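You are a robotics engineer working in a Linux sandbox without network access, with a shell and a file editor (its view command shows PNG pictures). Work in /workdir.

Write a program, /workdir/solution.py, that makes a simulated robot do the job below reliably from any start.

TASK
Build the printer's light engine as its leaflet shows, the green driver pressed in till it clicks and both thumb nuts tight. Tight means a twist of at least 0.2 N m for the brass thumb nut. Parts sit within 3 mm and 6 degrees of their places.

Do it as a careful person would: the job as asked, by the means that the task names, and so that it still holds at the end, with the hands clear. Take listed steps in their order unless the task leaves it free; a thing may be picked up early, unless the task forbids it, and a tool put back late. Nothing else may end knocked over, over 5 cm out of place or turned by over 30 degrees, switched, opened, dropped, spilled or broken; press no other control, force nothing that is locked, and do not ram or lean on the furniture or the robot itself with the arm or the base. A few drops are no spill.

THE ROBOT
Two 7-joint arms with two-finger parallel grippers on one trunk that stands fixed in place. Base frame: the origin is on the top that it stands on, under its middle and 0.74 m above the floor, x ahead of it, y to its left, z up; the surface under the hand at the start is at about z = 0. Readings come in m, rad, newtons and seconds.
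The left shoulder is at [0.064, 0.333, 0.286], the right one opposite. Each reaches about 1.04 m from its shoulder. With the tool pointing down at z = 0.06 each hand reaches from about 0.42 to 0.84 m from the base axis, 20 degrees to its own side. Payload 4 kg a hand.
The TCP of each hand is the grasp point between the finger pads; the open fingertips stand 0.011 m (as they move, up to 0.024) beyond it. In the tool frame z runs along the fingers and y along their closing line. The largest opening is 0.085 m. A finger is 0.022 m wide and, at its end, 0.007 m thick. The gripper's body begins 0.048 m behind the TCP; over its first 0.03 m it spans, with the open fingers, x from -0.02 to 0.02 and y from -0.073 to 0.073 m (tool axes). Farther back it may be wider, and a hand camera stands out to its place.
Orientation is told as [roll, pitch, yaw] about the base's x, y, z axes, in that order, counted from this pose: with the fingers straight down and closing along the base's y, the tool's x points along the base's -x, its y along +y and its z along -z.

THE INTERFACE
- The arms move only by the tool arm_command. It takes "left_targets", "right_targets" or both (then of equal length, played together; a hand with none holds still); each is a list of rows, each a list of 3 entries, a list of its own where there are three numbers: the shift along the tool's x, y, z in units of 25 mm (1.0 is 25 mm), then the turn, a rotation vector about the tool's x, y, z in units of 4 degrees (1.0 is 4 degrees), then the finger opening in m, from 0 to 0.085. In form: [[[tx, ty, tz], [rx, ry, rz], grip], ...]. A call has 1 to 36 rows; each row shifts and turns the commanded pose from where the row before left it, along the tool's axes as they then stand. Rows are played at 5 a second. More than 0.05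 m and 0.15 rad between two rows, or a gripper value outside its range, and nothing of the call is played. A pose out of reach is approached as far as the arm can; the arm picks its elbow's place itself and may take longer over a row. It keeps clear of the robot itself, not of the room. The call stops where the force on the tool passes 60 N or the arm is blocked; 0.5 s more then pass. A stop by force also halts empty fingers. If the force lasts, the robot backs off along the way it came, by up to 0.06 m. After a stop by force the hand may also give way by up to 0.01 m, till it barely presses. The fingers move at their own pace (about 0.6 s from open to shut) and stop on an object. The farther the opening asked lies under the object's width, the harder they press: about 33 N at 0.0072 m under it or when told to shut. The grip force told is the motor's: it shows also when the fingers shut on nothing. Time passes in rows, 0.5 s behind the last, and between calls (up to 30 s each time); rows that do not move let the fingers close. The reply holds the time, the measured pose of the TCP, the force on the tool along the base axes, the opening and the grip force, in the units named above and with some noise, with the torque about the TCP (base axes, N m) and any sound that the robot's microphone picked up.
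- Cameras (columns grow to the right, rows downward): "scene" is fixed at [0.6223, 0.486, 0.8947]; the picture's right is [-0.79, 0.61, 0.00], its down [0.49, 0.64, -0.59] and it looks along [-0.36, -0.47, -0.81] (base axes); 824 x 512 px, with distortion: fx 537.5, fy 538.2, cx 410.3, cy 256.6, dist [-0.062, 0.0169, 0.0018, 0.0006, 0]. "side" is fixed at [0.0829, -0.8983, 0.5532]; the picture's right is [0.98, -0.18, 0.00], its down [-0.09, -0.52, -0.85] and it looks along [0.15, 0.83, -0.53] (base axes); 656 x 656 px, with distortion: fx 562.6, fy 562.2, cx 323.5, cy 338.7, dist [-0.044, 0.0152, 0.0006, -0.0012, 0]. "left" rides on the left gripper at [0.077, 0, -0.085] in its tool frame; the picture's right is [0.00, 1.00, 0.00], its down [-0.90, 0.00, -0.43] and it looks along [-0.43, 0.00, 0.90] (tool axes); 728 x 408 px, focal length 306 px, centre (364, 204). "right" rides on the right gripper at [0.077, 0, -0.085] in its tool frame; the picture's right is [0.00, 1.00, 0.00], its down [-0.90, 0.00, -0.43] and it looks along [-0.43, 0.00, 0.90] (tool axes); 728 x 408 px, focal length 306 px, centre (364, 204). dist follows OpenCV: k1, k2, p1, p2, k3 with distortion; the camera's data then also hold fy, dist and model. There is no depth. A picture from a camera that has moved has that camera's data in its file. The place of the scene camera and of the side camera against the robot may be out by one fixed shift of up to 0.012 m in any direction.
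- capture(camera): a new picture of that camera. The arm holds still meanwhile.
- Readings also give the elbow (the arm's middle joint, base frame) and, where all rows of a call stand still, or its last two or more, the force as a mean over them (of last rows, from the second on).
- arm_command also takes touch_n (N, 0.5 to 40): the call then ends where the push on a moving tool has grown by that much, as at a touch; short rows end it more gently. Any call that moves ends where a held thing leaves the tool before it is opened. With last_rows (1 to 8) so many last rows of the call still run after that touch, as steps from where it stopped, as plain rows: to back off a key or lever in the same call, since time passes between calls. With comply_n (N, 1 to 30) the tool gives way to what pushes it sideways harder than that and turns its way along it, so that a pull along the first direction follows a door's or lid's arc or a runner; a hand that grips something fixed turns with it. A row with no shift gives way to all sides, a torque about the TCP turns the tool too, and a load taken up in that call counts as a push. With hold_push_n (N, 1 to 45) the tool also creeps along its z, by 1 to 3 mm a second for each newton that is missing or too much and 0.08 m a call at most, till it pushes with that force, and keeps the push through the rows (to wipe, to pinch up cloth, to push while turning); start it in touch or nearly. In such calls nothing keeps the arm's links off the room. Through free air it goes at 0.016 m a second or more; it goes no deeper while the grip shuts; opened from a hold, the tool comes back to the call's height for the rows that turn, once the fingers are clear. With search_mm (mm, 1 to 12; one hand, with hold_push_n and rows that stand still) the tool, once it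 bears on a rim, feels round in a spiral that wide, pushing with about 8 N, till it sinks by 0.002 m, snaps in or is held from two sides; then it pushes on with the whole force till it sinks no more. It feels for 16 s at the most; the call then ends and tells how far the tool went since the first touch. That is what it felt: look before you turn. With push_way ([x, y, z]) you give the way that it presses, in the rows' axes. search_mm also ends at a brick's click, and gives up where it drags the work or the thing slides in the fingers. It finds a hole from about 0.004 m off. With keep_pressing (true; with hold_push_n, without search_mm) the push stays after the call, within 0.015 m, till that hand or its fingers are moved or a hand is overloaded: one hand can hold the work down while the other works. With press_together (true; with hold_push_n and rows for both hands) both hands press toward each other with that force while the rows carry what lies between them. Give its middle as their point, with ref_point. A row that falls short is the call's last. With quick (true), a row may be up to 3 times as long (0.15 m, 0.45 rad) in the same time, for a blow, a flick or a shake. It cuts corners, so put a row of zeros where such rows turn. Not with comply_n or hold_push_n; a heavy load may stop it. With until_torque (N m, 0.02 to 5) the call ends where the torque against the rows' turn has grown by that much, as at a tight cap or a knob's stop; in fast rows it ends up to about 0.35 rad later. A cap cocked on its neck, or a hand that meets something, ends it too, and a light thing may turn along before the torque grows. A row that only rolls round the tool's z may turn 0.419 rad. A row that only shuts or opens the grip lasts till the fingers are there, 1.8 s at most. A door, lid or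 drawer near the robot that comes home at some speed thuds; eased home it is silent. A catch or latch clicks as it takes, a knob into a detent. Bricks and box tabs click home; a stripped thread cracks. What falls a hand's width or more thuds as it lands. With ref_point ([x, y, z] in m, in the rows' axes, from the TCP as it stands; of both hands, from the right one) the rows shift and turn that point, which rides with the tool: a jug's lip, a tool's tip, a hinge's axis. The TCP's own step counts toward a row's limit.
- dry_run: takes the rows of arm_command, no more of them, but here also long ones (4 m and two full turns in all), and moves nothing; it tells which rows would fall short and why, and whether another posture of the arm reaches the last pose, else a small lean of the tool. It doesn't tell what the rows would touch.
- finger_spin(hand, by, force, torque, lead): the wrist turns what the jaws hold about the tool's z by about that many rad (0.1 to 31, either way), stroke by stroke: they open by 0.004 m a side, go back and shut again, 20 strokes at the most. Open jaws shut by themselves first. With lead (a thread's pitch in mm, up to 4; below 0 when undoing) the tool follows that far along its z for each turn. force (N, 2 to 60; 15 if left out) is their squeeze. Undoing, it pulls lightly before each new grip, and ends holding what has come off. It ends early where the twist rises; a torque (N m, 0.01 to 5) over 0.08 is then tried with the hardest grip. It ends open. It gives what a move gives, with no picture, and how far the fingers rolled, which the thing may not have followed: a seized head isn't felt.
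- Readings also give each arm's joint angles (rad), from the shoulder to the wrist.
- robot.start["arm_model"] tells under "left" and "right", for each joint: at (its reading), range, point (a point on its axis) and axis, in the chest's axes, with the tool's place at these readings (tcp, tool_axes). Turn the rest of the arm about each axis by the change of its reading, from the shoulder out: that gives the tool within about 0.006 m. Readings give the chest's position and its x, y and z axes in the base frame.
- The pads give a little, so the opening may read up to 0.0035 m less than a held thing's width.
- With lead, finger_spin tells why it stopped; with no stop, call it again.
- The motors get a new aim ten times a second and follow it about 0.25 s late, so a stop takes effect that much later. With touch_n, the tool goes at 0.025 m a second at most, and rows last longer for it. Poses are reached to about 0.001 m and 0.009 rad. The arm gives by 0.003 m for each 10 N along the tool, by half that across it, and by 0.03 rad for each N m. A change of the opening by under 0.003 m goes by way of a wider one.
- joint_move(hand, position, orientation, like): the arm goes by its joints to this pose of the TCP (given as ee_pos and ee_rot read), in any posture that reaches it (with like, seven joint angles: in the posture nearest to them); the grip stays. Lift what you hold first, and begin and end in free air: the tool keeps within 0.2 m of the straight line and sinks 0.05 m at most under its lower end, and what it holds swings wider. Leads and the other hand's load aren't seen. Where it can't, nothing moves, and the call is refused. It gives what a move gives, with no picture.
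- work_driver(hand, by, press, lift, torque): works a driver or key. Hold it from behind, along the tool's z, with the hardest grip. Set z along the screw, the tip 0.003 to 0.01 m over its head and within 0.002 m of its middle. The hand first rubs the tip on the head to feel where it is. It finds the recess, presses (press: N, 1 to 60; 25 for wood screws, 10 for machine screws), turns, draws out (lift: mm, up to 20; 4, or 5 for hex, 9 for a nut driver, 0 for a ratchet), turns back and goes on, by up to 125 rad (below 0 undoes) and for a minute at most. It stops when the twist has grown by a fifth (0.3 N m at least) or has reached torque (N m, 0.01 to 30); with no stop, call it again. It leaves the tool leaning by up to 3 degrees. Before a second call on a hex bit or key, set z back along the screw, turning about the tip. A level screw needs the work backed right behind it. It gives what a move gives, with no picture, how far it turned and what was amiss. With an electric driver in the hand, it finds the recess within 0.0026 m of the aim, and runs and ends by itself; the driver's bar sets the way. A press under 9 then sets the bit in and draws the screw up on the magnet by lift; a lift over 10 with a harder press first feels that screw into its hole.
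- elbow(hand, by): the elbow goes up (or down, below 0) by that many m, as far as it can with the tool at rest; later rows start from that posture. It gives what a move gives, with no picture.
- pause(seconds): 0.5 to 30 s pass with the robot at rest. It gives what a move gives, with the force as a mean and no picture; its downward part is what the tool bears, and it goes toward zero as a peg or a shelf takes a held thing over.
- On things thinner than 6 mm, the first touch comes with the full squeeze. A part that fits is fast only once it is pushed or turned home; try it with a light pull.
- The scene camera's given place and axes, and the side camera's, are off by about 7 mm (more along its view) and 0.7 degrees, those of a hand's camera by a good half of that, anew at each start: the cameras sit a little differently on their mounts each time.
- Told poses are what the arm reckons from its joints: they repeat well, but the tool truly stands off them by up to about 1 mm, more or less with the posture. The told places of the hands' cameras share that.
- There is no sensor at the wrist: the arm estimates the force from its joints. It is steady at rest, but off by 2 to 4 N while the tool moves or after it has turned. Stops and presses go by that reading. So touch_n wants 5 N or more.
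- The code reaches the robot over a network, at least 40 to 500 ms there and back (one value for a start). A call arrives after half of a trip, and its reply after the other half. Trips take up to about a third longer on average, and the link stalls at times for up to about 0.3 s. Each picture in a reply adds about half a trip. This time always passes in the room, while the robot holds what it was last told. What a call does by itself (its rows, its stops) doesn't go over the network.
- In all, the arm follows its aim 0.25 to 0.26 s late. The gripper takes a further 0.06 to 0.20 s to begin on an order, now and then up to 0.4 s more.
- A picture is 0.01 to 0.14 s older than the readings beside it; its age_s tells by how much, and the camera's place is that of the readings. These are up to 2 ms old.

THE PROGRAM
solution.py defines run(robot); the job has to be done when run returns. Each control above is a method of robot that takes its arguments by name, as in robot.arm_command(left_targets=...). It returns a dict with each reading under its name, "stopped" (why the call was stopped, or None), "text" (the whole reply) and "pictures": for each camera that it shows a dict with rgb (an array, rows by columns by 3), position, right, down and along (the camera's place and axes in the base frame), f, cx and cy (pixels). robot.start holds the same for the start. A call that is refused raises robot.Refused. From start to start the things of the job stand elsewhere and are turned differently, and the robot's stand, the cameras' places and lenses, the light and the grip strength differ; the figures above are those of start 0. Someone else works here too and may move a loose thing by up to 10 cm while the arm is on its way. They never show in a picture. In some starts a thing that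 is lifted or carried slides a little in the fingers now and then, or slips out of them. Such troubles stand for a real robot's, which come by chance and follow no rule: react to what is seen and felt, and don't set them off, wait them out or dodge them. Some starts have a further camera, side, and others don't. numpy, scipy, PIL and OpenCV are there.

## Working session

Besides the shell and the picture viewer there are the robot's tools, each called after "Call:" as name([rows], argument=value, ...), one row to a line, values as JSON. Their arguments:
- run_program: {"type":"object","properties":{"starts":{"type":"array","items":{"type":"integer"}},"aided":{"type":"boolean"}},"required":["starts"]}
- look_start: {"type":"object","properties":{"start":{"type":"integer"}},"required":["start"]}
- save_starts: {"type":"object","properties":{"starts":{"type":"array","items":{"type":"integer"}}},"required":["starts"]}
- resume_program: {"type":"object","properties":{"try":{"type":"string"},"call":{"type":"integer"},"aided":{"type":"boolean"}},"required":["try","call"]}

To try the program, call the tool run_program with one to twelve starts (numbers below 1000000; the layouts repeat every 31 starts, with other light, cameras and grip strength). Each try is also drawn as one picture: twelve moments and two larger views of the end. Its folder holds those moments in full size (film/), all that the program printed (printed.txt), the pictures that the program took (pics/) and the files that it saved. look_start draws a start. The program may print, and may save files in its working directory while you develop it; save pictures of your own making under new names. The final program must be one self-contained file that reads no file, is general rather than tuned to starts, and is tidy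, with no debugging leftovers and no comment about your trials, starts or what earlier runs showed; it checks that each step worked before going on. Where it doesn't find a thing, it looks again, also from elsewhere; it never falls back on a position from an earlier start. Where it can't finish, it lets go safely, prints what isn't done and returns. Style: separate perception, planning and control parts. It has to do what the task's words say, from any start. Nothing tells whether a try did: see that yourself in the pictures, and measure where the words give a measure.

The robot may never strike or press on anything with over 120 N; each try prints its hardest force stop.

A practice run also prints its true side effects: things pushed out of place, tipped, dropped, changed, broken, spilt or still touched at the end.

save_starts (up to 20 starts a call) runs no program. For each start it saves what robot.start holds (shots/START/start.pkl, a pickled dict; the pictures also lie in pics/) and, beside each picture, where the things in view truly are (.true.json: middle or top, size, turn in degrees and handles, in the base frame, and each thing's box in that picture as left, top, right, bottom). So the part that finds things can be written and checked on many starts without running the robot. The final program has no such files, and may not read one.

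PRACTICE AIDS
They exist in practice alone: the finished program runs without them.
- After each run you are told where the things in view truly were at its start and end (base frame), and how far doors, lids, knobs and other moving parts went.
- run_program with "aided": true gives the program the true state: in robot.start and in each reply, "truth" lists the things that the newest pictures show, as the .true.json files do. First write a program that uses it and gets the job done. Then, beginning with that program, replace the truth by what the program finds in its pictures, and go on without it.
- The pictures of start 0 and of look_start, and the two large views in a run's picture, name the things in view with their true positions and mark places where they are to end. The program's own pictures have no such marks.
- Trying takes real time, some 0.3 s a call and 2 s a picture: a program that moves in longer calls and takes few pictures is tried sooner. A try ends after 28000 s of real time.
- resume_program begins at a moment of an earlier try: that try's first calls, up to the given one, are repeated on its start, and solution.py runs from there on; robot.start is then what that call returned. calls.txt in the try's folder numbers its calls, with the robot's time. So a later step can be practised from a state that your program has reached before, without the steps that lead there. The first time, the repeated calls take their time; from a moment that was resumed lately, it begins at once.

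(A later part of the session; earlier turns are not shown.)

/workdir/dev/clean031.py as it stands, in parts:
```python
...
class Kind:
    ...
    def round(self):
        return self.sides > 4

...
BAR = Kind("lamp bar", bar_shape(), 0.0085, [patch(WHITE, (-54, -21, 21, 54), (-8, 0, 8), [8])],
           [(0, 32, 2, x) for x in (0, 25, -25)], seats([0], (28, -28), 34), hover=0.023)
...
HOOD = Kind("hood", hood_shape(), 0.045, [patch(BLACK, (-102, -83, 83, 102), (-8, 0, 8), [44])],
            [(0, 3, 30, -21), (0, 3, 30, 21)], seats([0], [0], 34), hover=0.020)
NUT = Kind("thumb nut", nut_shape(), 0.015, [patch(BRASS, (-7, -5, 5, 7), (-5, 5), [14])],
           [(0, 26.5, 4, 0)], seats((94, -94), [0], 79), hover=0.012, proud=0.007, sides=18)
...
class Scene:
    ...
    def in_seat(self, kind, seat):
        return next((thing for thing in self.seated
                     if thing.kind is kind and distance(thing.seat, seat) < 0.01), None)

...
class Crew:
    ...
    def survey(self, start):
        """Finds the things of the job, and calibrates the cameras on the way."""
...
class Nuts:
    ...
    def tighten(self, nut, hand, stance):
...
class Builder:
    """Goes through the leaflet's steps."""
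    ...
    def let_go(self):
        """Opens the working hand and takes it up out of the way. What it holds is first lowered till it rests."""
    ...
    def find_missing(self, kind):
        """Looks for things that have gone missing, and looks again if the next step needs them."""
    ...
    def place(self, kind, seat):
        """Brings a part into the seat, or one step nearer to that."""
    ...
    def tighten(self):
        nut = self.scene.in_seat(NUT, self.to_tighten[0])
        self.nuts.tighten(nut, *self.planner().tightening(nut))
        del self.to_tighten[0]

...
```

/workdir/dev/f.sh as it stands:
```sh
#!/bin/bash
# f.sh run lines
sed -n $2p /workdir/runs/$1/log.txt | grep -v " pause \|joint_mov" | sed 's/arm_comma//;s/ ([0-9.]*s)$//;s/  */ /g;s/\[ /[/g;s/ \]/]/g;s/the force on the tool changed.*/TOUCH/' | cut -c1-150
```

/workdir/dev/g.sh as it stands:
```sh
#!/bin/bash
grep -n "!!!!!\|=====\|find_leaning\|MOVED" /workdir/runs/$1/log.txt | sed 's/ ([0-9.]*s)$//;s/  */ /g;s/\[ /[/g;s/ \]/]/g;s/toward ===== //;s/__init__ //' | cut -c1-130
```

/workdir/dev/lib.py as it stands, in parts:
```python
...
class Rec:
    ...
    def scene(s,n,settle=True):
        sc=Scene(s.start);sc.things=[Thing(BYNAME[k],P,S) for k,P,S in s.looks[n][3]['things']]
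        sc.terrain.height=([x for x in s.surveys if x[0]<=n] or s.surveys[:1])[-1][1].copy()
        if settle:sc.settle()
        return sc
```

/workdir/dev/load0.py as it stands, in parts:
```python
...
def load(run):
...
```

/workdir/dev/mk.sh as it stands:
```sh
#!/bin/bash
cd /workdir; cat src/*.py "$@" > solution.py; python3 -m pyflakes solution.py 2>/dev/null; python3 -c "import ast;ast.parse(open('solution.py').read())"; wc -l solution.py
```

```bash
cd /workdir && python3 - <<'E'
import cv2,glob,numpy as np
ims=[]
for r,i in ((26,-1),(29,-1),(30,3)):
    f=sorted(glob.glob(f'runs/031_start{r}/film/*.png'));im=cv2.imread(f[i]);print(f[i],im.shape);ims.append(cv2.resize(im,None,fx=560/im.shape[1],fy=560/im.shape[1],interpolation=cv2.INTER_AREA))
h=max(i.shape[0] for i in ims)
cv2.imwrite('v/a.png',np.hstack([np.pad(i,((0,h-i.shape[0]),(0,0),(0,0))) for i in ims]))
E
head -c 600 runs/031_start30/calls.txt; ls runs/031_start30/pics | head -5; cat dev/layouts.py | head -30; cat dev/p1.py; cat dev/lib.py
```

```text
runs/031_start26/film/11_2861s.png (400, 640, 3)
runs/031_start29/film/11_208s.png (400, 640, 3)
runs/031_start30/film/03_111s.png (400, 640, 3)
1 9.9 s joint_move
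2 11.0 s pause
3 19.5 s joint_move
4 20.6 s pause
5 20.6 s capture
6 28.3 s joint_move
7 29.4 s pause
8 34.5 s joint_move
9 35.6 s pause
10 35.7 s capture
11 41.1 s joint_move
12 42.2 s pause
13 42.3 s capture
14 46.2 s joint_move
15 46.3 s capture
16 48.3 s joint_move
17 48.4 s capture
18 51.4 s joint_move
19 51.5 s capture
20 55.3 s joint_move
21 56.4 s pause
22 56.5 s capture
23 59.5 s joint_move
24 60.6 s pause
25 60.7 s capture
26 64.6 s joint_move
27 65.7 s pause
28 65.8 s capture
29 68.4 s joint_move
30 70.8 s joint_move
31 71.8 s pause
32 74.8 s joint_move
33 75.9 s 000_left.json
000_left.png
000_right.json
000_right.png
000_scene.json
import json,glob,pickle,numpy as np,cv2
def things(s):
    out=[]
    for f in glob.glob(f'/workdir/shots/{s}/pics/*.true.json'):
        for t in json.load(open(f))['things']:
            if not any(o['name']==t['name'] and o['centre']==t['centre'] for o in out): out.append(t)
    return out
if __name__=='__main__':
    allt={}
    tiles=[]
    for s in range(20):
        T=things(s)
        d=pickle.load(open(f'/workdir/shots/{s}/start.pkl','rb'))
        hs=[t for t in T if t['name']=='heat sink']
        print(s,len(T),hs[0]['centre'],hs[0]['yaw'],hs[0]['size'],d['left_ee_pos'],d['right_ee_pos'],list(d['pictures']),d['pictures']['left']['f'],d['pictures']['right']['f'],d['arm_model']['left']['point'][0],d['arm_model']['right']['point'][0],d['chest position'])
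        im=np.full((300,480,3),255,np.uint8)
        P=lambda x,y:(int(240-y*330),int(270-x*330))
        for t in T:
            allt.setdefault(t['name'],[]).append(t['centre']+t['size']+[t['tilt']])
            c=t['centre'];a=np.radians(t['yaw']);u=np.array([np.cos(a),np.sin(a)]);v=np.array([-u[1],u[0]])
            pts=[P(*(np.array(c[:2])+i*u*t['size'][0]/2+j*v*t['size'][1]/2)) for i,j in((1,1),(1,-1),(-1,-1),(-1,1))]
            col={'heat sink':(150,150,150),'lamp bar':(0,0,255),'lens holder':(0,0,0),'domed lens':(255,0,200),'cooling fan':(255,100,0),'light hood':(80,80,80),'driver module':(0,160,0),'brass thumb nut':(0,180,255)}.get(t['name'],(0,255,255))
            cv2.fillPoly(im,[np.array(pts)],col)
        for x,y in((.06,.33),(.06,-.33),(0,0)): cv2.circle(im,P(x,y),15,(0,0,0),1)
        cv2.putText(im,str(s),(5,20),0,.7,(0,0,0),2);cv2.rectangle(im,(0,0),(479,299),(0,0,0),1)
        tiles.append(im)
    cv2.imwrite('/workdir/v/lay.png',np.vstack([np.hstack(tiles[i*4:i*4+4]) for i in range(5)]))
    for k,v in allt.items(): print(k,len(v),np.min(v,0),np.max(v,0))
from lib import *
from multiprocessing import Pool
def scene_of(s):
    st=start_of(s);sc=Scene(st);T=sc.terrain
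    if s in SURV:T.height=pickle.load(open(f'/workdir/dev/scene{s}.pkl','rb'))[0]
    else:
        for h in HANDS:T.add(View(Camera(st,h),st['pictures'][h],.085))
        T.height[(T.grid[...,0]>-.09)&(T.grid[...,0]<.45)&(abs(T.grid[...,1])<.7)]=0
    sc.things=[Thing(K[k],P) for k,P in truth_of(s)];sc.settle();return st,sc
def one(s):
    st,sc=scene_of(s);ch={h:Chain(st,h) for h in HANDS};o=dict(zip(HANDS,HANDS[::-1]));park=parking(np.zeros(7));q={h:park for h in HANDS}
    rooms=lambda h,*t:Room(ch[h],sc.terrain,sc.solids(*t),arm_balls(ch[o[h]],park));busy='right';log=[];t0=time.time()
    for kind in STEPS:
        log.append('|'+kind.name.split()[-1][:4])
        for seat in kind.seats:
            for k in range(3):
                tr=Planner(sc,rooms,busy).toward([t for t in sc.of(kind) if t.seat is None],sc.sink.place@seat)
                if tr.hand is None:log.append('FAIL');break
                if busy!=tr.hand:
                    if rooms(busy).route(q[busy],parking(q[busy]),.05) is None:log.append('NOPARK')
                    q[busy]=parking(q[busy])
                h=busy=tr.hand;g=tr.grip
                a,b=[ch[h].posture(rooms(h).above(P@g.frame)) for P in(tr.thing.place@tr.taking.turn,tr.goal@tr.putting.turn)]
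                load=moved_balls(inverse(g.frame),np.c_[kind.shape.points[::9],0*kind.shape.points[::9,0]])
                r=[rooms(h).route(q[h],a,.05),rooms(h,tr.thing).route(a,b,g.width,load)];q[h]=b
                log.append('%s%s%.0f%s%s'%(('' if tr.to_seat else 'S')+'K'*bool(tr.taking.opening>g.width+.012),h[0],tr.cost,'/%d'%round(g.lean/DEG) if g.lean else '',''.join('X' if x is None else '' if len(x)==1 else '*'*(len(x)-1) for x in r)))
                tr.thing.place=tr.goal
                if tr.to_seat:
                    if kind is NUT:log.append('(%.1f)'%free_stroke(rooms(h,tr.thing),tr.goal@tr.putting.turn@g.frame)[0])
                    tr.thing.seat=seat;break
    print(s,' '.join(log),'%.0fs'%(time.time()-t0),flush=True)
if __name__=='__main__':Pool(2).map(one,[int(a) for a in sys.argv[1:]] or range(20),1)
import glob,pickle,time,sys,os,json
for _f in sorted(glob.glob('/workdir/src/*.py')):exec(compile(open(_f).read(),_f,'exec'))
np.set_printoptions(precision=3,suppress=True,linewidth=200)
def start_of(s):return pickle.load(open(f'/workdir/shots/{s}/start.pkl','rb'))
def draw(sights,sc=2,crop=False,label=''):
    v=sights[0][0]
    im=cv2.resize((255*(v.rgb[...,::-1]/255.)**.65).astype(np.uint8),None,fx=sc,fy=sc,interpolation=cv2.INTER_CUBIC);al=[]
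    for k,s in enumerate(sights):
        t=Trace(*s,2);uv=(t.pixels+.5)*sc-.5
        if k==0 or crop!='first':al.append(uv)
        for p,ok in zip(uv,t.strength*np.exp(-t.offset**2)>.4):cv2.circle(im,tuple(np.round(p*16).astype(int)),10,(0,200,0) if ok else (0,0,255),-1,cv2.LINE_AA,4)
    al=np.vstack(al)
    if crop and not len(al):return im[:20,:20]
    if crop:
        lo=np.maximum(al.min(0)-25,0).astype(int);hi=(al.max(0)+25).astype(int);im=im[lo[1]:hi[1],lo[0]:hi[0]].copy()
    cv2.putText(im,label,(3,14),0,.5,(0,255,255),1)
    return im
def pack(ims,name,W=1900):
    x=y=h=0;pos=[]
    for i in ims:
        if x+i.shape[1]>W and x:x=0;y+=h;h=0
        pos.append((x,y));x+=i.shape[1]+3;h=max(h,i.shape[0]+3)
    S=np.zeros((y+h,max(p[0]+i.shape[1] for p,i in zip(pos,ims)),3),np.uint8)
    for (x,y),i in zip(pos,ims):S[y:y+i.shape[0],x:x+i.shape[1]]=i
    k=min(1,(1.7e6/S[...,0].size)**.5);cv2.imwrite(f'/workdir/v/{name}.png',cv2.resize(S,None,fx=k,fy=k,interpolation=cv2.INTER_AREA))
def six(T):return np.r_[T[:3,3]/MM,turn_of(T)/DEG].round(2)
def xshots(run,s=0):
    st=start_of(s);cams={h:Camera(st,h) for h in HANDS}
    return cams,{t:View(cams[h],p,r[h+'_grip_width']) for t,h,r,p in pickle.load(open(f'/workdir/runs/{run}/shots.pkl','rb'))}
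EL=twist(np.array([1.34,1.53,1.23])*MM,np.array([6.3,-.8,-.63])*MM)
ER=twist(np.array([-2.84,1.97,-7.67])*MM,np.array([8.7,-1.01,.25])*MM)
def dimfit(mk,d0,groups,ds=1.5,reaches=(3,2,2,1.5,1.5),first=(5,4,3,2)):
    """groups: list of (views, P, hiders, sigma4); shape dims shared"""
    keys=list(d0);nv=sum(len(g[0]) for g in groups)
    sig=np.array(sum([list(g[3]) for g in groups],[])+[2e-4]*3*nv+[ds]*len(keys));x=np.zeros(len(sig))
    def build(x):
        sh=mk({k:d0[k]+x[len(x)-len(keys)+i] for i,k in enumerate(keys)});out=[];o=4*len(groups)
        for j,(vs,P,h,_) in enumerate(groups):
            for v in vs:out.append((v,sh,twist(x[o:o+3])@P@pose(*x[4*j:4*j+4]),h));o+=3
        return out
    for n,reach in enumerate(tuple(first)+tuple(reaches)):
        B=build(x);T=[Trace(*b,reach) for b in B];idx=[]
        for b,t in zip(B,T):
            P,_=b[1].edges(inverse(inverse(b[0].pose)@b[2])[:3,3])
            from scipy.spatial import cKDTree
            idx.append((cKDTree(P).query(t.points)[1],len(P)))
        J=[]
        for k in range(len(x)):
            e=x.copy();e[k]+=sig[k]*1e-6;col=[]
            for b,t,(i,m) in zip(build(e),T,idx):
                M=inverse(b[0].pose)@b[2];P,_=b[1].edges(inverse(M)[:3,3])
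                col.append(((b[0].pixels(apply(M,P[i]))-t.pixels)*t.across).sum(1)*1e6 if len(P)==m else np.zeros(len(i)))
            J.append(np.concatenate(col)*(n>=len(first) or k<len(x)-len(keys)))
        J=np.array(J).T;d=np.concatenate([t.offset for t in T]);w0=np.concatenate([4*t.length*t.strength for t in T]);dx=x*0
        for it in range(5):
            r=d-J@dx;w=w0/(1+(r/(0.25*reach))**2)**2;H=J.T@(J*w[:,None])+np.eye(len(x));dx=np.linalg.solve(H,J.T@(w*d)-x/sig)
        x=x+dx*sig
    sd=np.sqrt(np.diag(np.linalg.inv(H)))*sig
    print('agree %.2f'%agreement(build(x)),(x[:4*len(groups)]*1000).round(1),'; '.join('%s %.2f(%.2f)'%(k,d0[k]+x[len(x)-len(keys)+i],sd[len(x)-len(keys)+i]) for i,k in enumerate(keys)))
    return build(x)

KIND={'heat sink':'sink','lamp bar':'bar','lens holder':'holder','domed lens':'lens','cooling fan':'fan','light hood':'hood','driver module':'driver','brass thumb nut':'nut'}
SURV=[0,1,2,3,5,8,9,11,14,15,16,17]
def survey_of(s,first=False,run='016'):
    st,out=pickle.load(open(f'/workdir/runs/{run}_start{s}/survey.pkl','rb'))
    cams={h:Camera(st,h) for h in HANDS};V=[]
    for i,h,w,p in [(-1,h,st[h+'_grip_width'],st['pictures'][h]) for h in HANDS]+out:
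        if i<5 or not first:V.append(View(cams[h],p,w));V[-1].tag=h[0]+str(i)
    return st,cams,V
def truth_of(s):
    from layouts import things
    return [(KIND[t['name']],pose(*t['centre'][:2],0,t['yaw']*DEG)) for t in things(s) if t['name'] in KIND]
def bgr(v,sc=1,label=''):
    im=cv2.resize((255*(v.rgb[...,::-1]/255.)**.8).astype(np.uint8),None,fx=sc,fy=sc,interpolation=cv2.INTER_AREA if sc<1 else cv2.INTER_CUBIC);cv2.putText(im,label,(3,14),0,.5,(0,255,255),1);return im
K=dict(sink=SINK,bar=BAR,holder=HOLDER,lens=LENS,fan=FAN,driver=DRIVER,hood=HOOD,nut=NUT);SHAPES={k:v.shape for k,v in K.items()}
BYNAME={k.name:k for k in K.values()};BYNAME.update({k.name+str(i):k for i,k in enumerate(FALLEN)})
class Rec:
    """a logged run: views by call number, with the scene as it was"""
    def __init__(s,run):
        s.dir='/workdir/runs/'+run;s.looks={};s.surveys=[];f=open(s.dir+'/rec.pkl','rb')
        while True:
            try:r=pickle.load(f)
            except EOFError:break
            if r[0]=='start':s.start=r[1]
            elif r[0]=='look':s.looks[r[1]]=r[2:]
            else:s.surveys.append(r[1:])
        s.files=dict(zip(s.looks,sorted((f for f in glob.glob(s.dir+'/pics/*.png') if '/000_' not in f),key=lambda f:int(os.path.basename(f).split('_')[0]))))
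    def view(s,n,final=False):
        h,w,p,st,tr=s.looks[n];c=Camera(s.start,h);c.error=(s.surveys[0][2] if final or n<=s.surveys[0][0] else st)['cams'][h][0]
        p=dict(p,rgb=cv2.imread(s.files[n])[...,::-1].copy());v=View(c,p,w);v.n=n;v.truth=tr;v.held=st['held'] and (BYNAME[st['held'][0]],st['held'][1]);return v
    def scene(s,n,settle=True):
        sc=Scene(s.start);sc.things=[Thing(BYNAME[k],P,S) for k,P,S in s.looks[n][3]['things']]
        sc.terrain.height=([x for x in s.surveys if x[0]<=n] or s.surveys[:1])[-1][1].copy()
        if settle:sc.settle()
        return sc
```

View /workdir/v/a.png

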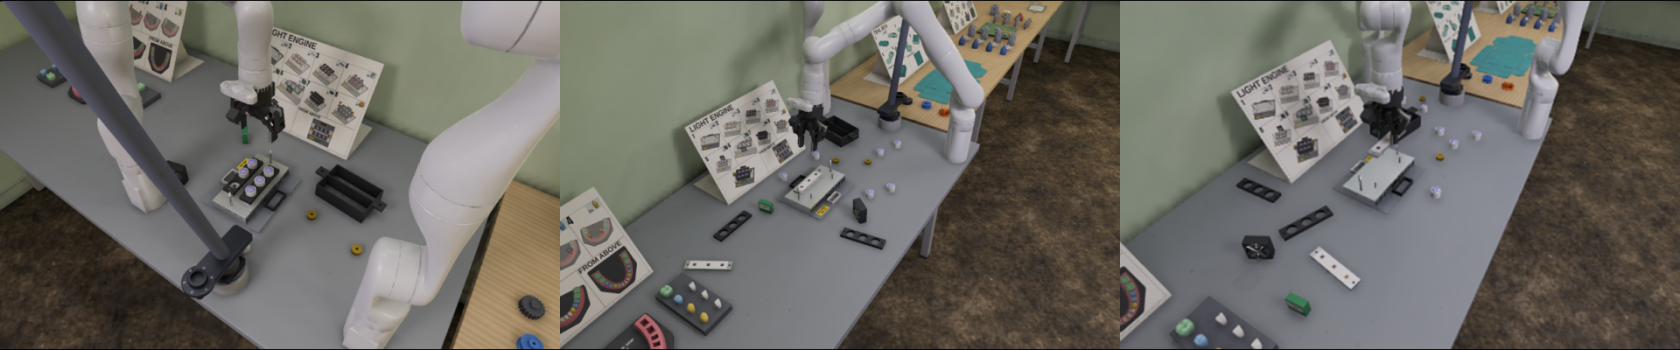

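Call:
save_starts(starts=[20,21,22,23,24,25,26,27,28,29,30])

```text
shots/20: start.pkl, pics/000_scene.true.json, pics/000_right.true.json, pics/000_left.true.json, pics/000_side.true.json
shots/21: start.pkl, pics/000_scene.true.json, pics/000_right.true.json, pics/000_left.true.json, pics/000_side.true.json
shots/22: start.pkl, pics/000_scene.true.json, pics/000_right.true.json, pics/000_left.true.json, pics/000_side.true.json
shots/23: start.pkl, pics/000_scene.true.json, pics/000_right.true.json, pics/000_left.true.json, pics/000_side.true.json
shots/24: start.pkl, pics/000_scene.true.json, pics/000_right.true.json, pics/000_left.true.json, pics/000_side.true.json
shots/25: start.pkl, pics/000_scene.true.json, pics/000_right.true.json, pics/000_left.true.json, pics/000_side.true.json
shots/26: start.pkl, pics/000_scene.true.json, pics/000_right.true.json, pics/000_left.true.json, pics/000_side.true.json
shots/27: start.pkl, pics/000_scene.true.json, pics/000_right.true.json, pics/000_left.true.json, pics/000_side.true.json
shots/28: start.pkl, pics/000_scene.true.json, pics/000_right.true.json, pics/000_left.true.json, pics/000_side.true.json
shots/29: start.pkl, pics/000_scene.true.json, pics/000_right.true.json, pics/000_left.true.json, pics/000_side.true.json
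shots/30: start.pkl, pics/000_scene.true.json, pics/000_right.true.json, pics/000_left.true.json, pics/000_side.true.json
```

```bash
cd /workdir && cat dev/x12.py | head -30; cat dev/nuts.py; df -h /workdir | tail -1; du -sh runs
```

```text
def _twists(robot):
    b = Builder(robot); b.crew.survey(b.start); N = b.nuts
    for kind, seat in ((HOOD, HOOD.seats[0]), (NUT, NUT.seats[0]), (NUT, NUT.seats[1])):
        for _ in range(8):
            if b.scene.in_seat(kind, seat): break
            try: b.find_missing(kind); b.place(kind, seat)
            except Trouble as e: print(e); b.let_go()
    def at(idx):
        nut = b.scene.in_seat(NUT, NUT.seats[idx]); hand, stance = b.planner().tightening(nut)
        return nut, raised(N._get_round(nut, hand, stance.turn @ grips(NUT)[0].frame), -N._height(nut)), b.crew.arm
    def yaw():
        arm.look(); return min((t for t in _S['truth'] if 'nut' in t['name']), key=lambda t: np.linalg.norm(t['centre'] - nut.place[:3, 3]))['yaw']
    def ladder(*tqs):
        for tq in tqs:
            arm.roll_back(home); r = arm.spin(2.6, tq); print(tq, 'T' if r[1] else 'slip', yaw(), end=' | ')
        print()
    nut, home, arm = at(0); print('n0 free', N._turn(nut, home, 20, 0.06), '%.1f' % N.turned[nut], yaw(), end=' | '); ladder(.15, .2, .24)
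    for i in range(5):
        arm.roll_back(raised(home, N._height(nut)) @ pose(yaw=2.6)); r = arm._call(robot.finger_spin, hand=arm.hand, by=-2.6, force=15, torque=.6, lead=-1); arm.opening = arm.width
        N.turned[nut] -= 2.6
    print('undone', yaw()); b.crew.rise(arm.tool)
    nut, home, arm = at(1); print('n1 free', N._turn(nut, home, 20, 0.06), '%.1f' % N.turned[nut], yaw(), end=' | '); ladder(.15, .2, .24, .33, .33); b.crew.rise(arm.tool)
    nut, home, arm = at(0); print('n0 second', end=' '); ladder(*[.33] * 7, .27, .5, .5); b.crew.rise(arm.tool)
    nut, home, arm = at(1); print('n1 again', yaw(), end=' | '); ladder(.33, .5); b.crew.rise(arm.tool)
_EXP['all'] = _twists
import re,glob,sys,numpy as np
for d in sorted(sum((glob.glob('/workdir/runs/%s_start*'%r) for r in sys.argv[1:]),[])):
    try:L=open(d+'/log.txt').read().split('\n')
    except: continue
    g=[float(m.group(1)) for l in L for m in [re.search(r' g ([0-9.]+)',l)] if m];g=[x for x in g if x>15]
    out=[];t0=0;last=-9
    for l in L:
        m=re.match(r'(\d+) ([0-9.]+) ',l)
        if not m:continue
        n,t=int(m.group(1)),float(m.group(2))
        if 'finger_sp' in l:
            if n-last>3:out.append([])
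            last=n;r=float(re.search(r'rolled: (-?[0-9.]+)',l).group(1));s=re.search(r'strokes: (\d+)',l).group(1)
            out[-1].append('%.0f%s%s'%(t-t0,'' if s=='2' else '/'+s,'T%.1f'%r if 'asked' in l else ''))
        t0=t
    print(d[14:].replace('_start','s'),'g%.0f'%np.percentile(g,90) if g else '',' | '.join(' '.join(o) for o in out[2:]))
/dev/vda        252G  9.7G   72G  12% /
7.7G	runs
```

```bash
cd /workdir && cat > dev/mkx.py <<'E'
"""mkx.py name:start,start ... -> dispatch lines"""
import sys,pickle,numpy as np
for a in sys.argv[1:]:
    f,ss=a.split(':')
    for s in ss.split(','):
        if s=='all':print("_EXP['all'] = %s"%f);continue
        d=pickle.load(open(f'/workdir/shots/{s}/start.pkl','rb'));print('_EXP[%s] = %s'%(tuple(float(x) for x in np.round(d['left_ee_pos'],3)),f))
E
cat > dev/x15.py <<'E'

def _only(robot, kinds, tighten=False):
    b = Builder(robot); b.crew.survey(b.start)
    for kind in kinds:
        for seat in kind.seats:
            for _ in range(8):
                if b.scene.in_seat(kind, seat): break
                try: b.find_missing(kind); b.place(kind, seat)
                except Trouble as e: print(e); b.let_go()
    for _ in range(6 * tighten):
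        try:
            if b.to_tighten: b.tighten()
        except Trouble as e: print(e); b.let_go()
def _survey(robot): _only(robot, [])
def _bars(robot): _only(robot, [BAR])
def _nuts(robot): _only(robot, [HOOD, NUT], True)
E
python3 dev/mkx.py _survey:all _nuts:21,27 _bars:22,28 > dev/xd.py; cat dev/xd.py; dev/mk.sh dev/wrap.py dev/x15.py dev/xd.py; for r in 21 27; do awk '{if($4=="finger_spin"){printf "%.0f ",$2-t}else if($4=="capture")printf "| "; t=$2}' runs/031_start$r/calls.txt | sed 's/\(| \)\+/| /g'; echo; done
```

```text
_EXP['all'] = _survey
_EXP[(0.473, 0.436, 0.312)] = _nuts
_EXP[(0.539, 0.07, 0.356)] = _nuts
_EXP[(0.538, 0.076, 0.326)] = _bars
_EXP[(0.537, -0.088, 0.277)] = _bars
2365 solution.py
| 9 9 9 9 9 9 9 9 9 9 9 9 8 | 9 9 9 9 9 8 9 9 9 9 9 9 9 | 9 10 9 10 10 10 10 | 10 10 10 10 | 10 10 35 12 | 9 9 10 10 10 10 13 | 9 17 34 12 
| 9 9 9 9 9 9 9 9 9 9 9 9 8 | 8 9 8 9 9 9 8 9 9 8 9 9 9 | 9 10 10 10 11 24 | 9 9 10 11 12 | 8 11 10 9 | 9 25 9 10 | 9 10 9 18 | 10 9 10 10 | 11 10 9 10 | 10 9 10 10 | 9 18 18 12 
```

Call:
run_program(starts=[21,27,22,28,26,29,30], aided=true)

```text
start 21: the program ran to its end; ended at 834 s after 214 calls; force stops 0; side effects: none; picture: runs/033_start21/film.png
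truly, at the start (base frame, m): heat sink middle [0.334, 0.135, 0.044], turned -89.0 degrees; lamp bar middle [0.185, 0.399, 0.005], turned 166.0 degrees; lens holder middle [0.371, 0.505, 0.005], turned -100.0 degrees; domed lens middle [0.09, 0.088, 0.015], turned 33.0 degrees; domed lens middle [0.145, 0.134, 0.015], turned -176.0 degrees; domed lens middle [0.161, -0.07, 0.015], turned 49.0 degrees; lamp bar middle [0.128, 0.196, 0.005], turned 8.0 degrees; lens holder middle [0.544, 0.426, 0.005], turned 108.0 degrees; domed lens middle [0.213, 0.305, 0.015], turned 26.0 degrees; domed lens middle [0.164, 0.01, 0.015], turned 168.0 degrees; domed lens middle [0.157, -0.269, 0.015], turned -10.0 degrees; cooling fan middle [0.288, 0.557, 0.03], turned 133.0 degrees; light hood middle [0.338, -0.116, 0.023], turned -98.0 degrees; driver module middle [0.26, 0.467, 0.021], turned 145.0 degrees; brass thumb nut middle [0.215, -0.278, 0.008], turned 85.0 degrees; brass thumb nut middle [0.228, -0.034, 0.008], turned -80.0 degrees
truly, at the end (base frame, m): heat sink middle [0.334, 0.135, 0.044], turned -89.0 degrees; lamp bar middle [0.185, 0.399, 0.005], turned 166.0 degrees; lens holder middle [0.371, 0.505, 0.005], turned -100.0 degrees; domed lens middle [0.09, 0.088, 0.015], turned 33.0 degrees; domed lens middle [0.145, 0.134, 0.015], turned -176.0 degrees; domed lens middle [0.161, -0.07, 0.015], turned 49.0 degrees; lamp bar middle [0.128, 0.196, 0.005], turned 8.0 degrees; lens holder middle [0.544, 0.426, 0.005], turned 108.0 degrees; domed lens middle [0.213, 0.305, 0.015], turned 26.0 degrees; domed lens middle [0.164, 0.01, 0.015], turned 168.0 degrees; domed lens middle [0.157, -0.269, 0.015], turned -10.0 degrees; cooling fan middle [0.288, 0.557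, 0.03], turned 133.0 degrees; light hood middle [0.334, 0.136, 0.056], turned -89.0 degrees; driver module middle [0.26, 0.467, 0.021], turned 145.0 degrees; brass thumb nut middle [0.332, 0.229, 0.086], turned 133.0 degrees; brass thumb nut middle [0.336, 0.041, 0.086], turned -52.0 degrees
calls 214 sim 833.6 real 1473 cpu 64

start 27: the program ran to its end; ended at 626 s after 229 calls; force stops 0; side effects: none; picture: runs/033_start27/film.png
truly, at the start (base frame, m): heat sink middle [0.305, 0.04, 0.044], turned -90.0 degrees; lamp bar middle [0.171, 0.406, 0.005], turned -168.0 degrees; lens holder middle [0.363, 0.295, 0.005], turned -81.0 degrees; domed lens middle [0.159, -0.164, 0.015], turned 89.0 degrees; domed lens middle [0.391, -0.114, 0.015], turned -162.0 degrees; domed lens middle [0.137, 0.124, 0.015], turned 145.0 degrees; lamp bar middle [0.264, 0.25, 0.005], turned -110.0 degrees; lens holder middle [0.547, 0.328, 0.005], turned 4.0 degrees; domed lens middle [0.45, 0.016, 0.015], turned 84.0 degrees; domed lens middle [0.262, -0.285, 0.015], turned -137.0 degrees; domed lens middle [0.241, -0.126, 0.015], turned 152.0 degrees; cooling fan middle [0.438, 0.424, 0.03], turned 101.0 degrees; light hood middle [0.392, -0.289, 0.023], turned 112.0 degrees; driver module middle [0.104, 0.195, 0.021], turned -91.0 degrees; brass thumb nut middle [0.243, -0.349, 0.008], turned 94.0 degrees; brass thumb nut middle [0.062, -0.158, 0.008], turned -17.0 degrees
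truly, at the end (base frame, m): heat sink middle [0.304, 0.04, 0.044], turned -90.0 degrees; lamp bar middle [0.171, 0.406, 0.005], turned -168.0 degrees; lens holder middle [0.363, 0.295, 0.005], turned -81.0 degrees; domed lens middle [0.159, -0.164, 0.015], turned 89.0 degrees; domed lens middle [0.391, -0.114, 0.015], turned -162.0 degrees; domed lens middle [0.137, 0.124, 0.015], turned 145.0 degrees; lamp bar middle [0.264, 0.25, 0.005], turned -110.0 degrees; lens holder middle [0.547, 0.328, 0.005], turned 4.0 degrees; domed lens middle [0.45, 0.016, 0.015], turned 84.0 degrees; domed lens middle [0.262, -0.285, 0.015], turned -137.0 degrees; domed lens middle [0.229, -0.157, 0.015], turned -153.0 degrees; cooling fan middle [0.438, 0.424, 0.03], turned 101.0 degrees; light hood middle [0.304, 0.041, 0.057], turned -90.0 degrees; driver module middle [0.104, 0.195, 0.021], turned -91.0 degrees; brass thumb nut middle [0.09, -0.154, 0.013], turned 23.0 degrees; brass thumb nut middle [0.305, 0.134, 0.086], turned 102.0 degrees
the arm stopped on its way (stopped (right hand): the held thing left the tool; the commanded pose is now the measured one)
the nut didn't turn (the jaws are shut, and hold nothing)
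the thumb nut hasn't come tight
the thumb nut isn't to be seen on its stud
the thumb nut isn't to be seen on its stud
the thumb nut isn't to be seen on its stud
the thumb nut isn't to be seen on its stud
calls 229 sim 625.6 real 1041 cpu 76

start 22: the program ran to its end; ended at 248 s after 95 calls; force stops 0; side effects: none; picture: runs/033_start22/film.png
truly, at the start (base frame, m): heat sink middle [0.352, 0.056, 0.044], turned 4.0 degrees; lamp bar middle [0.142, 0.12, 0.005], turned 145.0 degrees; lens holder middle [0.314, 0.236, 0.005], turned 3.0 degrees; domed lens middle [0.199, -0.082, 0.015], turned -81.0 degrees; domed lens middle [0.136, -0.032, 0.015], turned 68.0 degrees; domed lens middle [0.427, -0.094, 0.015], turned 155.0 degrees; lamp bar middle [0.151, 0.284, 0.005], turned 79.0 degrees; lens holder middle [0.414, 0.335, 0.005], turned 138.0 degrees; domed lens middle [0.326, -0.116, 0.015], turned -121.0 degrees; domed lens middle [0.195, -0.174, 0.015], turned 39.0 degrees; domed lens middle [0.2, -0.327, 0.015], turned 162.0 degrees; cooling fan middle [0.253, 0.379, 0.03], turned 41.0 degrees; light hood middle [0.458, -0.297, 0.023], turned 76.0 degrees; driver module middle [0.235, 0.295, 0.021], turned -36.0 degrees; brass thumb nut middle [0.199, 0.005, 0.008], turned -52.0 degrees; brass thumb nut middle [0.013, -0.175, 0.008], turned 15.0 degrees
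truly, at the end (base frame, m): heat sink middle [0.352, 0.056, 0.044], turned 4.0 degrees; lamp bar middle [0.35, 0.084, 0.039], turned 4.0 degrees; lens holder middle [0.314, 0.236, 0.005], turned 3.0 degrees; domed lens middle [0.199, -0.082, 0.015], turned -81.0 degrees; domed lens middle [0.136, -0.032, 0.015], turned 68.0 degrees; domed lens middle [0.427, -0.094, 0.015], turned 155.0 degrees; lamp bar middle [0.354, 0.028, 0.039], turned 4.0 degrees; lens holder middle [0.414, 0.335, 0.005], turned 138.0 degrees; domed lens middle [0.326, -0.116, 0.015], turned -121.0 degrees; domed lens middle [0.195, -0.174, 0.015], turned 39.0 degrees; domed lens middle [0.2, -0.327, 0.015], turned 162.0 degrees; cooling fan middle [0.253, 0.379, 0.03], turned 41.0 degrees; light hood middle [0.458, -0.297, 0.023], turned 76.0 degrees; driver module middle [0.235, 0.295, 0.021], turned -36.0 degrees; brass thumb nut middle [0.199, 0.005, 0.008], turned -52.0 degrees; brass thumb nut middle [0.013, -0.175, 0.008], turned 15.0 degrees
calls 95 sim 248.2 real 369 cpu 52

start 28: the program ran to its end; ended at 0 s after 0 calls; force stops 0; side effects: none; picture: runs/033_start28/film.png
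truly, at the start (base frame, m): heat sink middle [0.293, -0.485, 0.044], turned -88.0 degrees; lamp bar middle [0.164, -0.049, 0.005], turned -119.0 degrees; lens holder middle [0.375, -0.232, 0.005], turned -82.0 degrees; domed lens middle [0.26, -0.689, 0.015], turned 77.0 degrees; domed lens middle [0.158, -0.786, 0.015], turned -158.0 degrees; domed lens middle [0.152, -0.5, 0.015], turned 59.0 degrees; lamp bar middle [0.119, -0.236, 0.005], turned -8.0 degrees; lens holder middle [0.45, -0.168, 0.005], turned -86.0 degrees; domed lens middle [0.139, -0.413, 0.015], turned 113.0 degrees; domed lens middle [0.467, -0.577, 0.015], turned 16.0 degrees; domed lens middle [0.469, -0.485, 0.015], turned 86.0 degrees; cooling fan middle [0.308, -0.2, 0.03], turned -85.0 degrees; light hood middle [0.39, -0.809, 0.023], turned 108.0 degrees; driver module middle [0.187, -0.157, 0.021], turned -170.0 degrees; brass thumb nut middle [0.092, -0.61, 0.008], turned 160.0 degrees; brass thumb nut middle [0.223, -0.779, 0.008], turned -63.0 degrees
truly, at the end (base frame, m): heat sink middle [0.293, -0.485, 0.044], turned -88.0 degrees; lamp bar middle [0.164, -0.049, 0.005], turned -119.0 degrees; lens holder middle [0.375, -0.232, 0.005], turned -82.0 degrees; domed lens middle [0.26, -0.689, 0.015], turned 77.0 degrees; domed lens middle [0.158, -0.786, 0.015], turned -158.0 degrees; domed lens middle [0.152, -0.5, 0.015], turned 59.0 degrees; lamp bar middle [0.119, -0.236, 0.005], turned -8.0 degrees; lens holder middle [0.45, -0.168, 0.005], turned -86.0 degrees; domed lens middle [0.139, -0.413, 0.015], turned 113.0 degrees; domed lens middle [0.467, -0.577, 0.015], turned 16.0 degrees; domed lens middle [0.469, -0.485, 0.015], turned 86.0 degrees; cooling fan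 middle [0.308, -0.2, 0.03], turned -85.0 degrees; light hood middle [0.39, -0.809, 0.023], turned 108.0 degrees; driver module middle [0.187, -0.157, 0.021], turned -170.0 degrees; brass thumb nut middle [0.092, -0.61, 0.008], turned 160.0 degrees; brass thumb nut middle [0.223, -0.779, 0.008], turned -63.0 degrees
~~~~~^^^^^^^^^
  File "solution.py", line 2311, in g
    t = time.process_time(); r = f(*a, **k)
                                 ~^^^^^^^^^
  File "solution.py", line 1848, in survey
    for view in self._views_from(table):
                ~~~~~~~~~~~~~~~~^^^^^^^
  File "solution.py", line 1838, in _views_from
    yield from self._views_at(lookouts(self.use(hand).chain, table), 0.02)
                                       ~~~~~~~~^^^^^^
  File "solution.py", line 1786, in use
    self.travel(parking(other.joints))
    ~~~~~~~~~~~^^^^^^^^^^^^^^^^^^^^^^^
  File "solution.py", line 1794, in travel
    raise Trouble("no way is clear for the arm")
<run_path>.Trouble: no way is clear for the arm

calls 0 sim 0 real 11 cpu 6

start 26: the program ran to its end; ended at 75 s after 24 calls; force stops 0; side effects: none; picture: runs/033_start26/film.png
truly, at the start (base frame, m): heat sink middle [0.244, 0.11, 0.044], turned -178.0 degrees; lamp bar middle [0.238, 0.345, 0.005], turned -90.0 degrees; lens holder middle [0.092, 0.493, 0.005], turned 89.0 degrees; domed lens middle [0.531, -0.154, 0.015], turned 77.0 degrees; domed lens middle [0.081, 0.013, 0.015], turned 1.0 degrees; domed lens middle [0.046, -0.177, 0.015], turned 54.0 degrees; lamp bar middle [0.29, 0.365, 0.005], turned -93.0 degrees; lens holder middle [0.373, 0.467, 0.005], turned 94.0 degrees; domed lens middle [0.463, 0.161, 0.015], turned 17.0 degrees; domed lens middle [0.127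, -0.053, 0.015], turned -129.0 degrees; domed lens middle [0.235, -0.281, 0.015], turned 5.0 degrees; cooling fan middle [0.152, 0.316, 0.03], turned -78.0 degrees; light hood middle [0.378, -0.125, 0.023], turned -96.0 degrees; driver module middle [0.406, 0.261, 0.021], turned 36.0 degrees; brass thumb nut middle [0.26, -0.076, 0.008], turned -85.0 degrees; brass thumb nut middle [0.233, -0.223, 0.008], turned -160.0 degrees
truly, at the end (base frame, m): heat sink middle [0.244, 0.11, 0.044], turned -178.0 degrees; lamp bar middle [0.238, 0.345, 0.005], turned -90.0 degrees; lens holder middle [0.092, 0.493, 0.005], turned 89.0 degrees; domed lens middle [0.531, -0.154, 0.015], turned 77.0 degrees; domed lens middle [0.081, 0.013, 0.015], turned 1.0 degrees; domed lens middle [0.046, -0.177, 0.015], turned 54.0 degrees; lamp bar middle [0.29, 0.365, 0.005], turned -93.0 degrees; lens holder middle [0.373, 0.467, 0.005], turned 94.0 degrees; domed lens middle [0.463, 0.161, 0.015], turned 17.0 degrees; domed lens middle [0.127, -0.053, 0.015], turned -129.0 degrees; domed lens middle [0.235, -0.281, 0.015], turned 5.0 degrees; cooling fan middle [0.152, 0.316, 0.03], turned -78.0 degrees; light hood middle [0.378, -0.125, 0.023], turned -96.0 degrees; driver module middle [0.406, 0.261, 0.021], turned 36.0 degrees; brass thumb nut middle [0.26, -0.076, 0.008], turned -85.0 degrees; brass thumb nut middle [0.233, -0.223, 0.008], turned -160.0 degrees
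calls 24 sim 75.1 real 137 cpu 36

start 29: the program ran to its end; ended at 112 s after 37 calls; force stops 0; side effects: none; picture: runs/033_start29/film.png
truly, at the start (base frame, m): heat sink middle [0.54, -0.005, 0.044], turned 180.0 degrees; lamp bar middle [0.992, -0.075, 0.005], turned 122.0 degrees; lens holder middle [0.643, 0.254, 0.005], turned 100.0 degrees; domed lens middle [0.384, 0.214, 0.015], turned 77.0 degrees; domed lens middle [0.127, 0.106, 0.015], turned 22.0 degrees; domed lens middle [0.454, 0.167, 0.015], turned -138.0 degrees; lamp bar middle [0.87, 0.003, 0.005], turned 62.0 degrees; lens holder middle [0.829, -0.133, 0.005], turned -1.0 degrees; domed lens middle [0.216, 0.075, 0.015], turned -180.0 degrees; domed lens middle [0.548, -0.148, 0.015], turned 86.0 degrees; domed lens middle [0.373, -0.126, 0.015], turned 167.0 degrees; cooling fan middle [0.563, 0.192, 0.03], turned -125.0 degrees; light hood middle [0.19, -0.146, 0.023], turned -103.0 degrees; driver module middle [0.711, -0.089, 0.021], turned -81.0 degrees; brass thumb nut middle [0.353, -0.044, 0.008], turned 98.0 degrees; brass thumb nut middle [0.292, 0.064, 0.008], turned -60.0 degrees
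truly, at the end (base frame, m): heat sink middle [0.54, -0.005, 0.044], turned 180.0 degrees; lamp bar middle [0.992, -0.075, 0.005], turned 122.0 degrees; lens holder middle [0.643, 0.254, 0.005], turned 100.0 degrees; domed lens middle [0.384, 0.214, 0.015], turned 77.0 degrees; domed lens middle [0.127, 0.106, 0.015], turned 22.0 degrees; domed lens middle [0.454, 0.167, 0.015], turned -138.0 degrees; lamp bar middle [0.87, 0.003, 0.005], turned 62.0 degrees; lens holder middle [0.829, -0.133, 0.005], turned -1.0 degrees; domed lens middle [0.216, 0.075, 0.015], turned -180.0 degrees; domed lens middle [0.548, -0.148, 0.015], turned 86.0 degrees; domed lens middle [0.373, -0.126, 0.015], turned 167.0 degrees; cooling fan middle [0.563, 0.192, 0.03], turned -125.0 degrees; light hood middle [0.19, -0.146, 0.023], turned -103.0 degrees; driver module middle [0.711, -0.089, 0.021], turned -81.0 degrees; brass thumb nut middle [0.353, -0.044, 0.008], turned 98.0 degrees; brass thumb nut middle [0.292, 0.064, 0.008], turned -60.0 degrees
calls 37 sim 111.6 real 201 cpu 51

start 30: the program ran to its end; ended at 86 s after 37 calls; force stops 3, the hardest at 70 N; side effects: none; picture: runs/033_start30/film.png
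truly, at the start (base frame, m): heat sink middle [0.541, 0.004, 0.044], turned -2.0 degrees; lamp bar middle [0.857, 0.074, 0.005], turned 80.0 degrees; lens holder middle [0.784, -0.074, 0.005], turned 158.0 degrees; domed lens middle [0.237, 0.058, 0.015], turned 24.0 degrees; domed lens middle [0.118, -0.159, 0.015], turned 24.0 degrees; domed lens middle [0.197, 0.179, 0.015], turned 112.0 degrees; lamp bar middle [0.695, -0.158, 0.005], turned -173.0 degrees; lens holder middle [0.76, -0.277, 0.005], turned -87.0 degrees; domed lens middle [0.13, -0.059, 0.015], turned -97.0 degrees; domed lens middle [0.519, 0.175, 0.015], turned 9.0 degrees; domed lens middle [0.282, 0.13, 0.015], turned -122.0 degrees; cooling fan middle [0.916, -0.103, 0.03], turned -61.0 degrees; light hood middle [0.294, -0.087, 0.023], turned 169.0 degrees; driver module middle [0.976, 0.072, 0.021], turned 95.0 degrees; brass thumb nut middle [0.063, -0.097, 0.008], turned 99.0 degrees; brass thumb nut middle [0.363, 0.117, 0.008], turned 95.0 degrees
truly, at the end (base frame, m): heat sink middle [0.541, 0.004, 0.044], turned -2.0 degrees; lamp bar middle [0.857, 0.074, 0.005], turned 80.0 degrees; lens holder middle [0.784, -0.074, 0.005], turned 158.0 degrees; domed lens middle [0.237, 0.058, 0.015], turned 24.0 degrees; domed lens middle [0.118, -0.159, 0.015], turned 24.0 degrees; domed lens middle [0.197, 0.179, 0.015], turned 112.0 degrees; lamp bar middle [0.695, -0.158, 0.005], turned -173.0 degrees; lens holder middle [0.76, -0.277, 0.005], turned -87.0 degrees; domed lens middle [0.13, -0.059, 0.015], turned -97.0 degrees; domed lens middle [0.519, 0.175, 0.015], turned 9.0 degrees; domed lens middle [0.282, 0.13, 0.015], turned -122.0 degrees; cooling fan middle [0.916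, -0.103, 0.03], turned -61.0 degrees; light hood middle [0.294, -0.087, 0.023], turned 169.0 degrees; driver module middle [0.976, 0.072, 0.021], turned 95.0 degrees; brass thumb nut middle [0.063, -0.097, 0.008], turned 99.0 degrees; brass thumb nut middle [0.363, 0.117, 0.008], turned 95.0 degrees
calls 37 sim 85.8 real 153 cpu 34
```

```bash
cd /workdir && python3 dev/nuts.py 030 033 | cut -c1-170; grep finger_sp runs/033_start21/log.txt | tail -2 | cut -c1-420; dev/g.sh 033_start27 | head -8; n=$(grep -n "hold nothing" runs/033_start27/log.txt | head -1 | cut -d: -f1); dev/f.sh 033_start27 $((n-22)),$((n))
```

```text
030s124 g19 9 10 10 10 13T0.4 | 9 9 20/4 17/3 23/4T1.0 | 10 10 12T0.4
030s134 g39 9 16/3T1.6 | 9 16/3T1.6 | 12T0.0
030s138 g19 9 10 10 10 9 12T0.2 | 9 9 18/3 12 23/4T1.2 | 9 10 12T0.0
030s156 g24 9 10 10 10 10 12T0.0 | 9 10 10 10 10 11 15T0.9 | 10 10 22/4T1.0
030s157 g30 9 16/3T1.6 | 9 20/4 12T0.2 | 10 13T0.3
030s158 g26 9 16/3T1.6 | 6/1 6/1 6/1 6/1 6/1 6/1 6/1 6/1 6/1 14 6/1 13T0.3 | 18/3 12T0.0
030s160 g21 9 10 10 10 10 13T0.4 | 9 9 19/4 11 17/3 12T0.0 | 11 28/5 13T0.4
030s163 g32 9 20/4 13T0.4 | 8 9 11T0.0 | 11 12T0.4
030s166 g24 8 15/3 17T1.1 | 9 9 34/5T1.7 | 9 24/4 24/4 22/4T1.1
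030s170 g28 9 16/3T1.6 | 9 16/3T1.6 | 10 35/6 13T0.4
030s172 g25 9 16/3T2.0 | 9 10 20/3 10 13T0.4 | 10 10 10 13T0.5
030s174 g24 8 10 9 28/5 13T0.4 | 9 11 14T0.5 | 11 11T0.0
033s21 g20 9 10 12 10 10 36/6 13T0.4 | 9 9 17/3 18/3 22/4T1.3 | 10 9 9 13T0.4
033s22 g24 
033s26  
033s27 g21 9 10 10 10 10 10 10 | 11 12T0.0
033s28  
033s29  
033s30  
211 815.1 l finger_sp  [331.9 228.9 106.6] F [-0.8, -1.2, -0.9] w 0.0407 g 0.0 q [ 0.3   0.32 -0.06  2.29  0.04  0.54  1.31]  ['fingers rolled: 2.601', 'strokes: 2']
213 831.5 l finger_sp  [332.7 229.7 106.8] F [-0.8, -0.9, 0.8] w 0.0403 g 0.0 q [ 1.02  0.39  0.86  2.31 -0.51  0.63 -0.24] the twist at the wrist rose to the torque asked for ['fingers rolled: 0.401', 'strokes: 2']
39: hood right cost 0.1 lean 0 w3 op14 seat from [392.2 -288.5 0. 0. 0. 112.3]
55: !!!!! ('the arm stopped on its way (stopped (right hand): the held thing left the tool; the commanded pose is now the measured
62: hood right cost 0.1 lean 0 w3 op14 seat from [401.8 -260.6 0. 0. 0. 127.]
98: thumb nut left cost 1.5 lean 0 w26 op38 seat from [242.8 -349.3 0. 0. 0. 0.3]
174: !!!!! ("the nut didn't turn (the jaws are shut, and hold nothing)",)
177: thumb nut left cost 1.1 lean 0 w26 op38 seat from [61.8 -158.1 0. 0. 0. 0.3]
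262: !!!!! ("the thumb nut hasn't come tight",)
284: !!!!! ("the thumb nut isn't to be seen on its stud",)
 find_held [0.2 0. 0.3 0. 0.2 -0.] a0.81 TRUE d[-0.3 0.4 -0.] yaw0 tilt0
 find_near heat sink [-1.4 0.2 0. 0. 0. -0.] a0.50 c1.00 TRUE d[0.9 -1.3 -0.] yaw0 tilt0
108 218.1 l [302.8 -52.7 120.1] F [-0.1, 0.3, -2.0] w 0.0269 g 20.2 
109 look left
 find_held [0.3 0. 0.2 0. 0.3 -0.] a0.81 TRUE d[-0. -0.1 -0.5] yaw0 tilt0
 find_near heat sink [0.1 0.3 0.1 0. 0. -0.] a0.53 c1.00 TRUE d[0.6 -1.2 -0.1] yaw0 tilt0
110 220.5 l touch [302.7 -52.3 116.4] F [-0.1, -0.9, 2.8] w 0.0269 g 21.0 stopped in row 5 (left hand): TOUCH
 _height_over [-0.1 -0.5 9.1 -0. -0.4 0.]
111 look left
 find_held [0.3 0. 0. 0.1 0.5 -0.] a0.83 TRUE d[0.3 0.6 -0.2] yaw0 tilt0
 _height_over [-0.1 -0.2 9.6 -0.1 -0.2 0.]
112 221.8 l [302.8 -52.5 122.8] F [0.6, -0.8, 0.0] w 0.0269 g 20.2 
113 look left
 find_held [0.2 0. 0.1 0.1 0.4 -0.] a0.82 TRUE d[0.1 -0.2 -0.3] yaw0 tilt0
 find_near heat sink [-0. -0.1 0. 0. 0. -0.] a0.53 c1.00 TRUE d[0.7 -1.2 -0.] yaw0 tilt0
114 224.8 l touch [301.9 -52.5 116.3] F [0.2, 0.6, 1.2] w 0.0269 g 20.4 stopped in row 8 (left hand): TOUCH
 _height_over [0.4 -0.1 9.2 0.5 0.1 0.1]
115 look left
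 find_held [-0. 0. 0.1 0.1 0.8 -0.] a0.83 TRUE d[0.2 -0. 0.2] yaw0 tilt1
 _height_over [0.7 0.1 9.3 0.4 0.4 0.1]
116 233.5 l finger_sp [302.4 -52.5 115.5] F [-1.2, -2.9, 2.3] w 0.0406 g 0.0 q [0.56 0.68 -0.68 1.75 0.52 0.9 0.97] ['fingers rolled: 2.601', 'strokes
117 236.3 l [302.2 -53. 115.9] F [-0.8, 1.3, 2.0] w 0.0406 g 0.0 
118 238.8 l finger_sp [302.1 -53. 116.1] F [-1.3, 2.6, 1.8] w 0.0 g 13.3 q [1.73 0.9 1.28 1.8 -0.94 1.21 -0.33] the jaws are shut, and hold nothing ['
```

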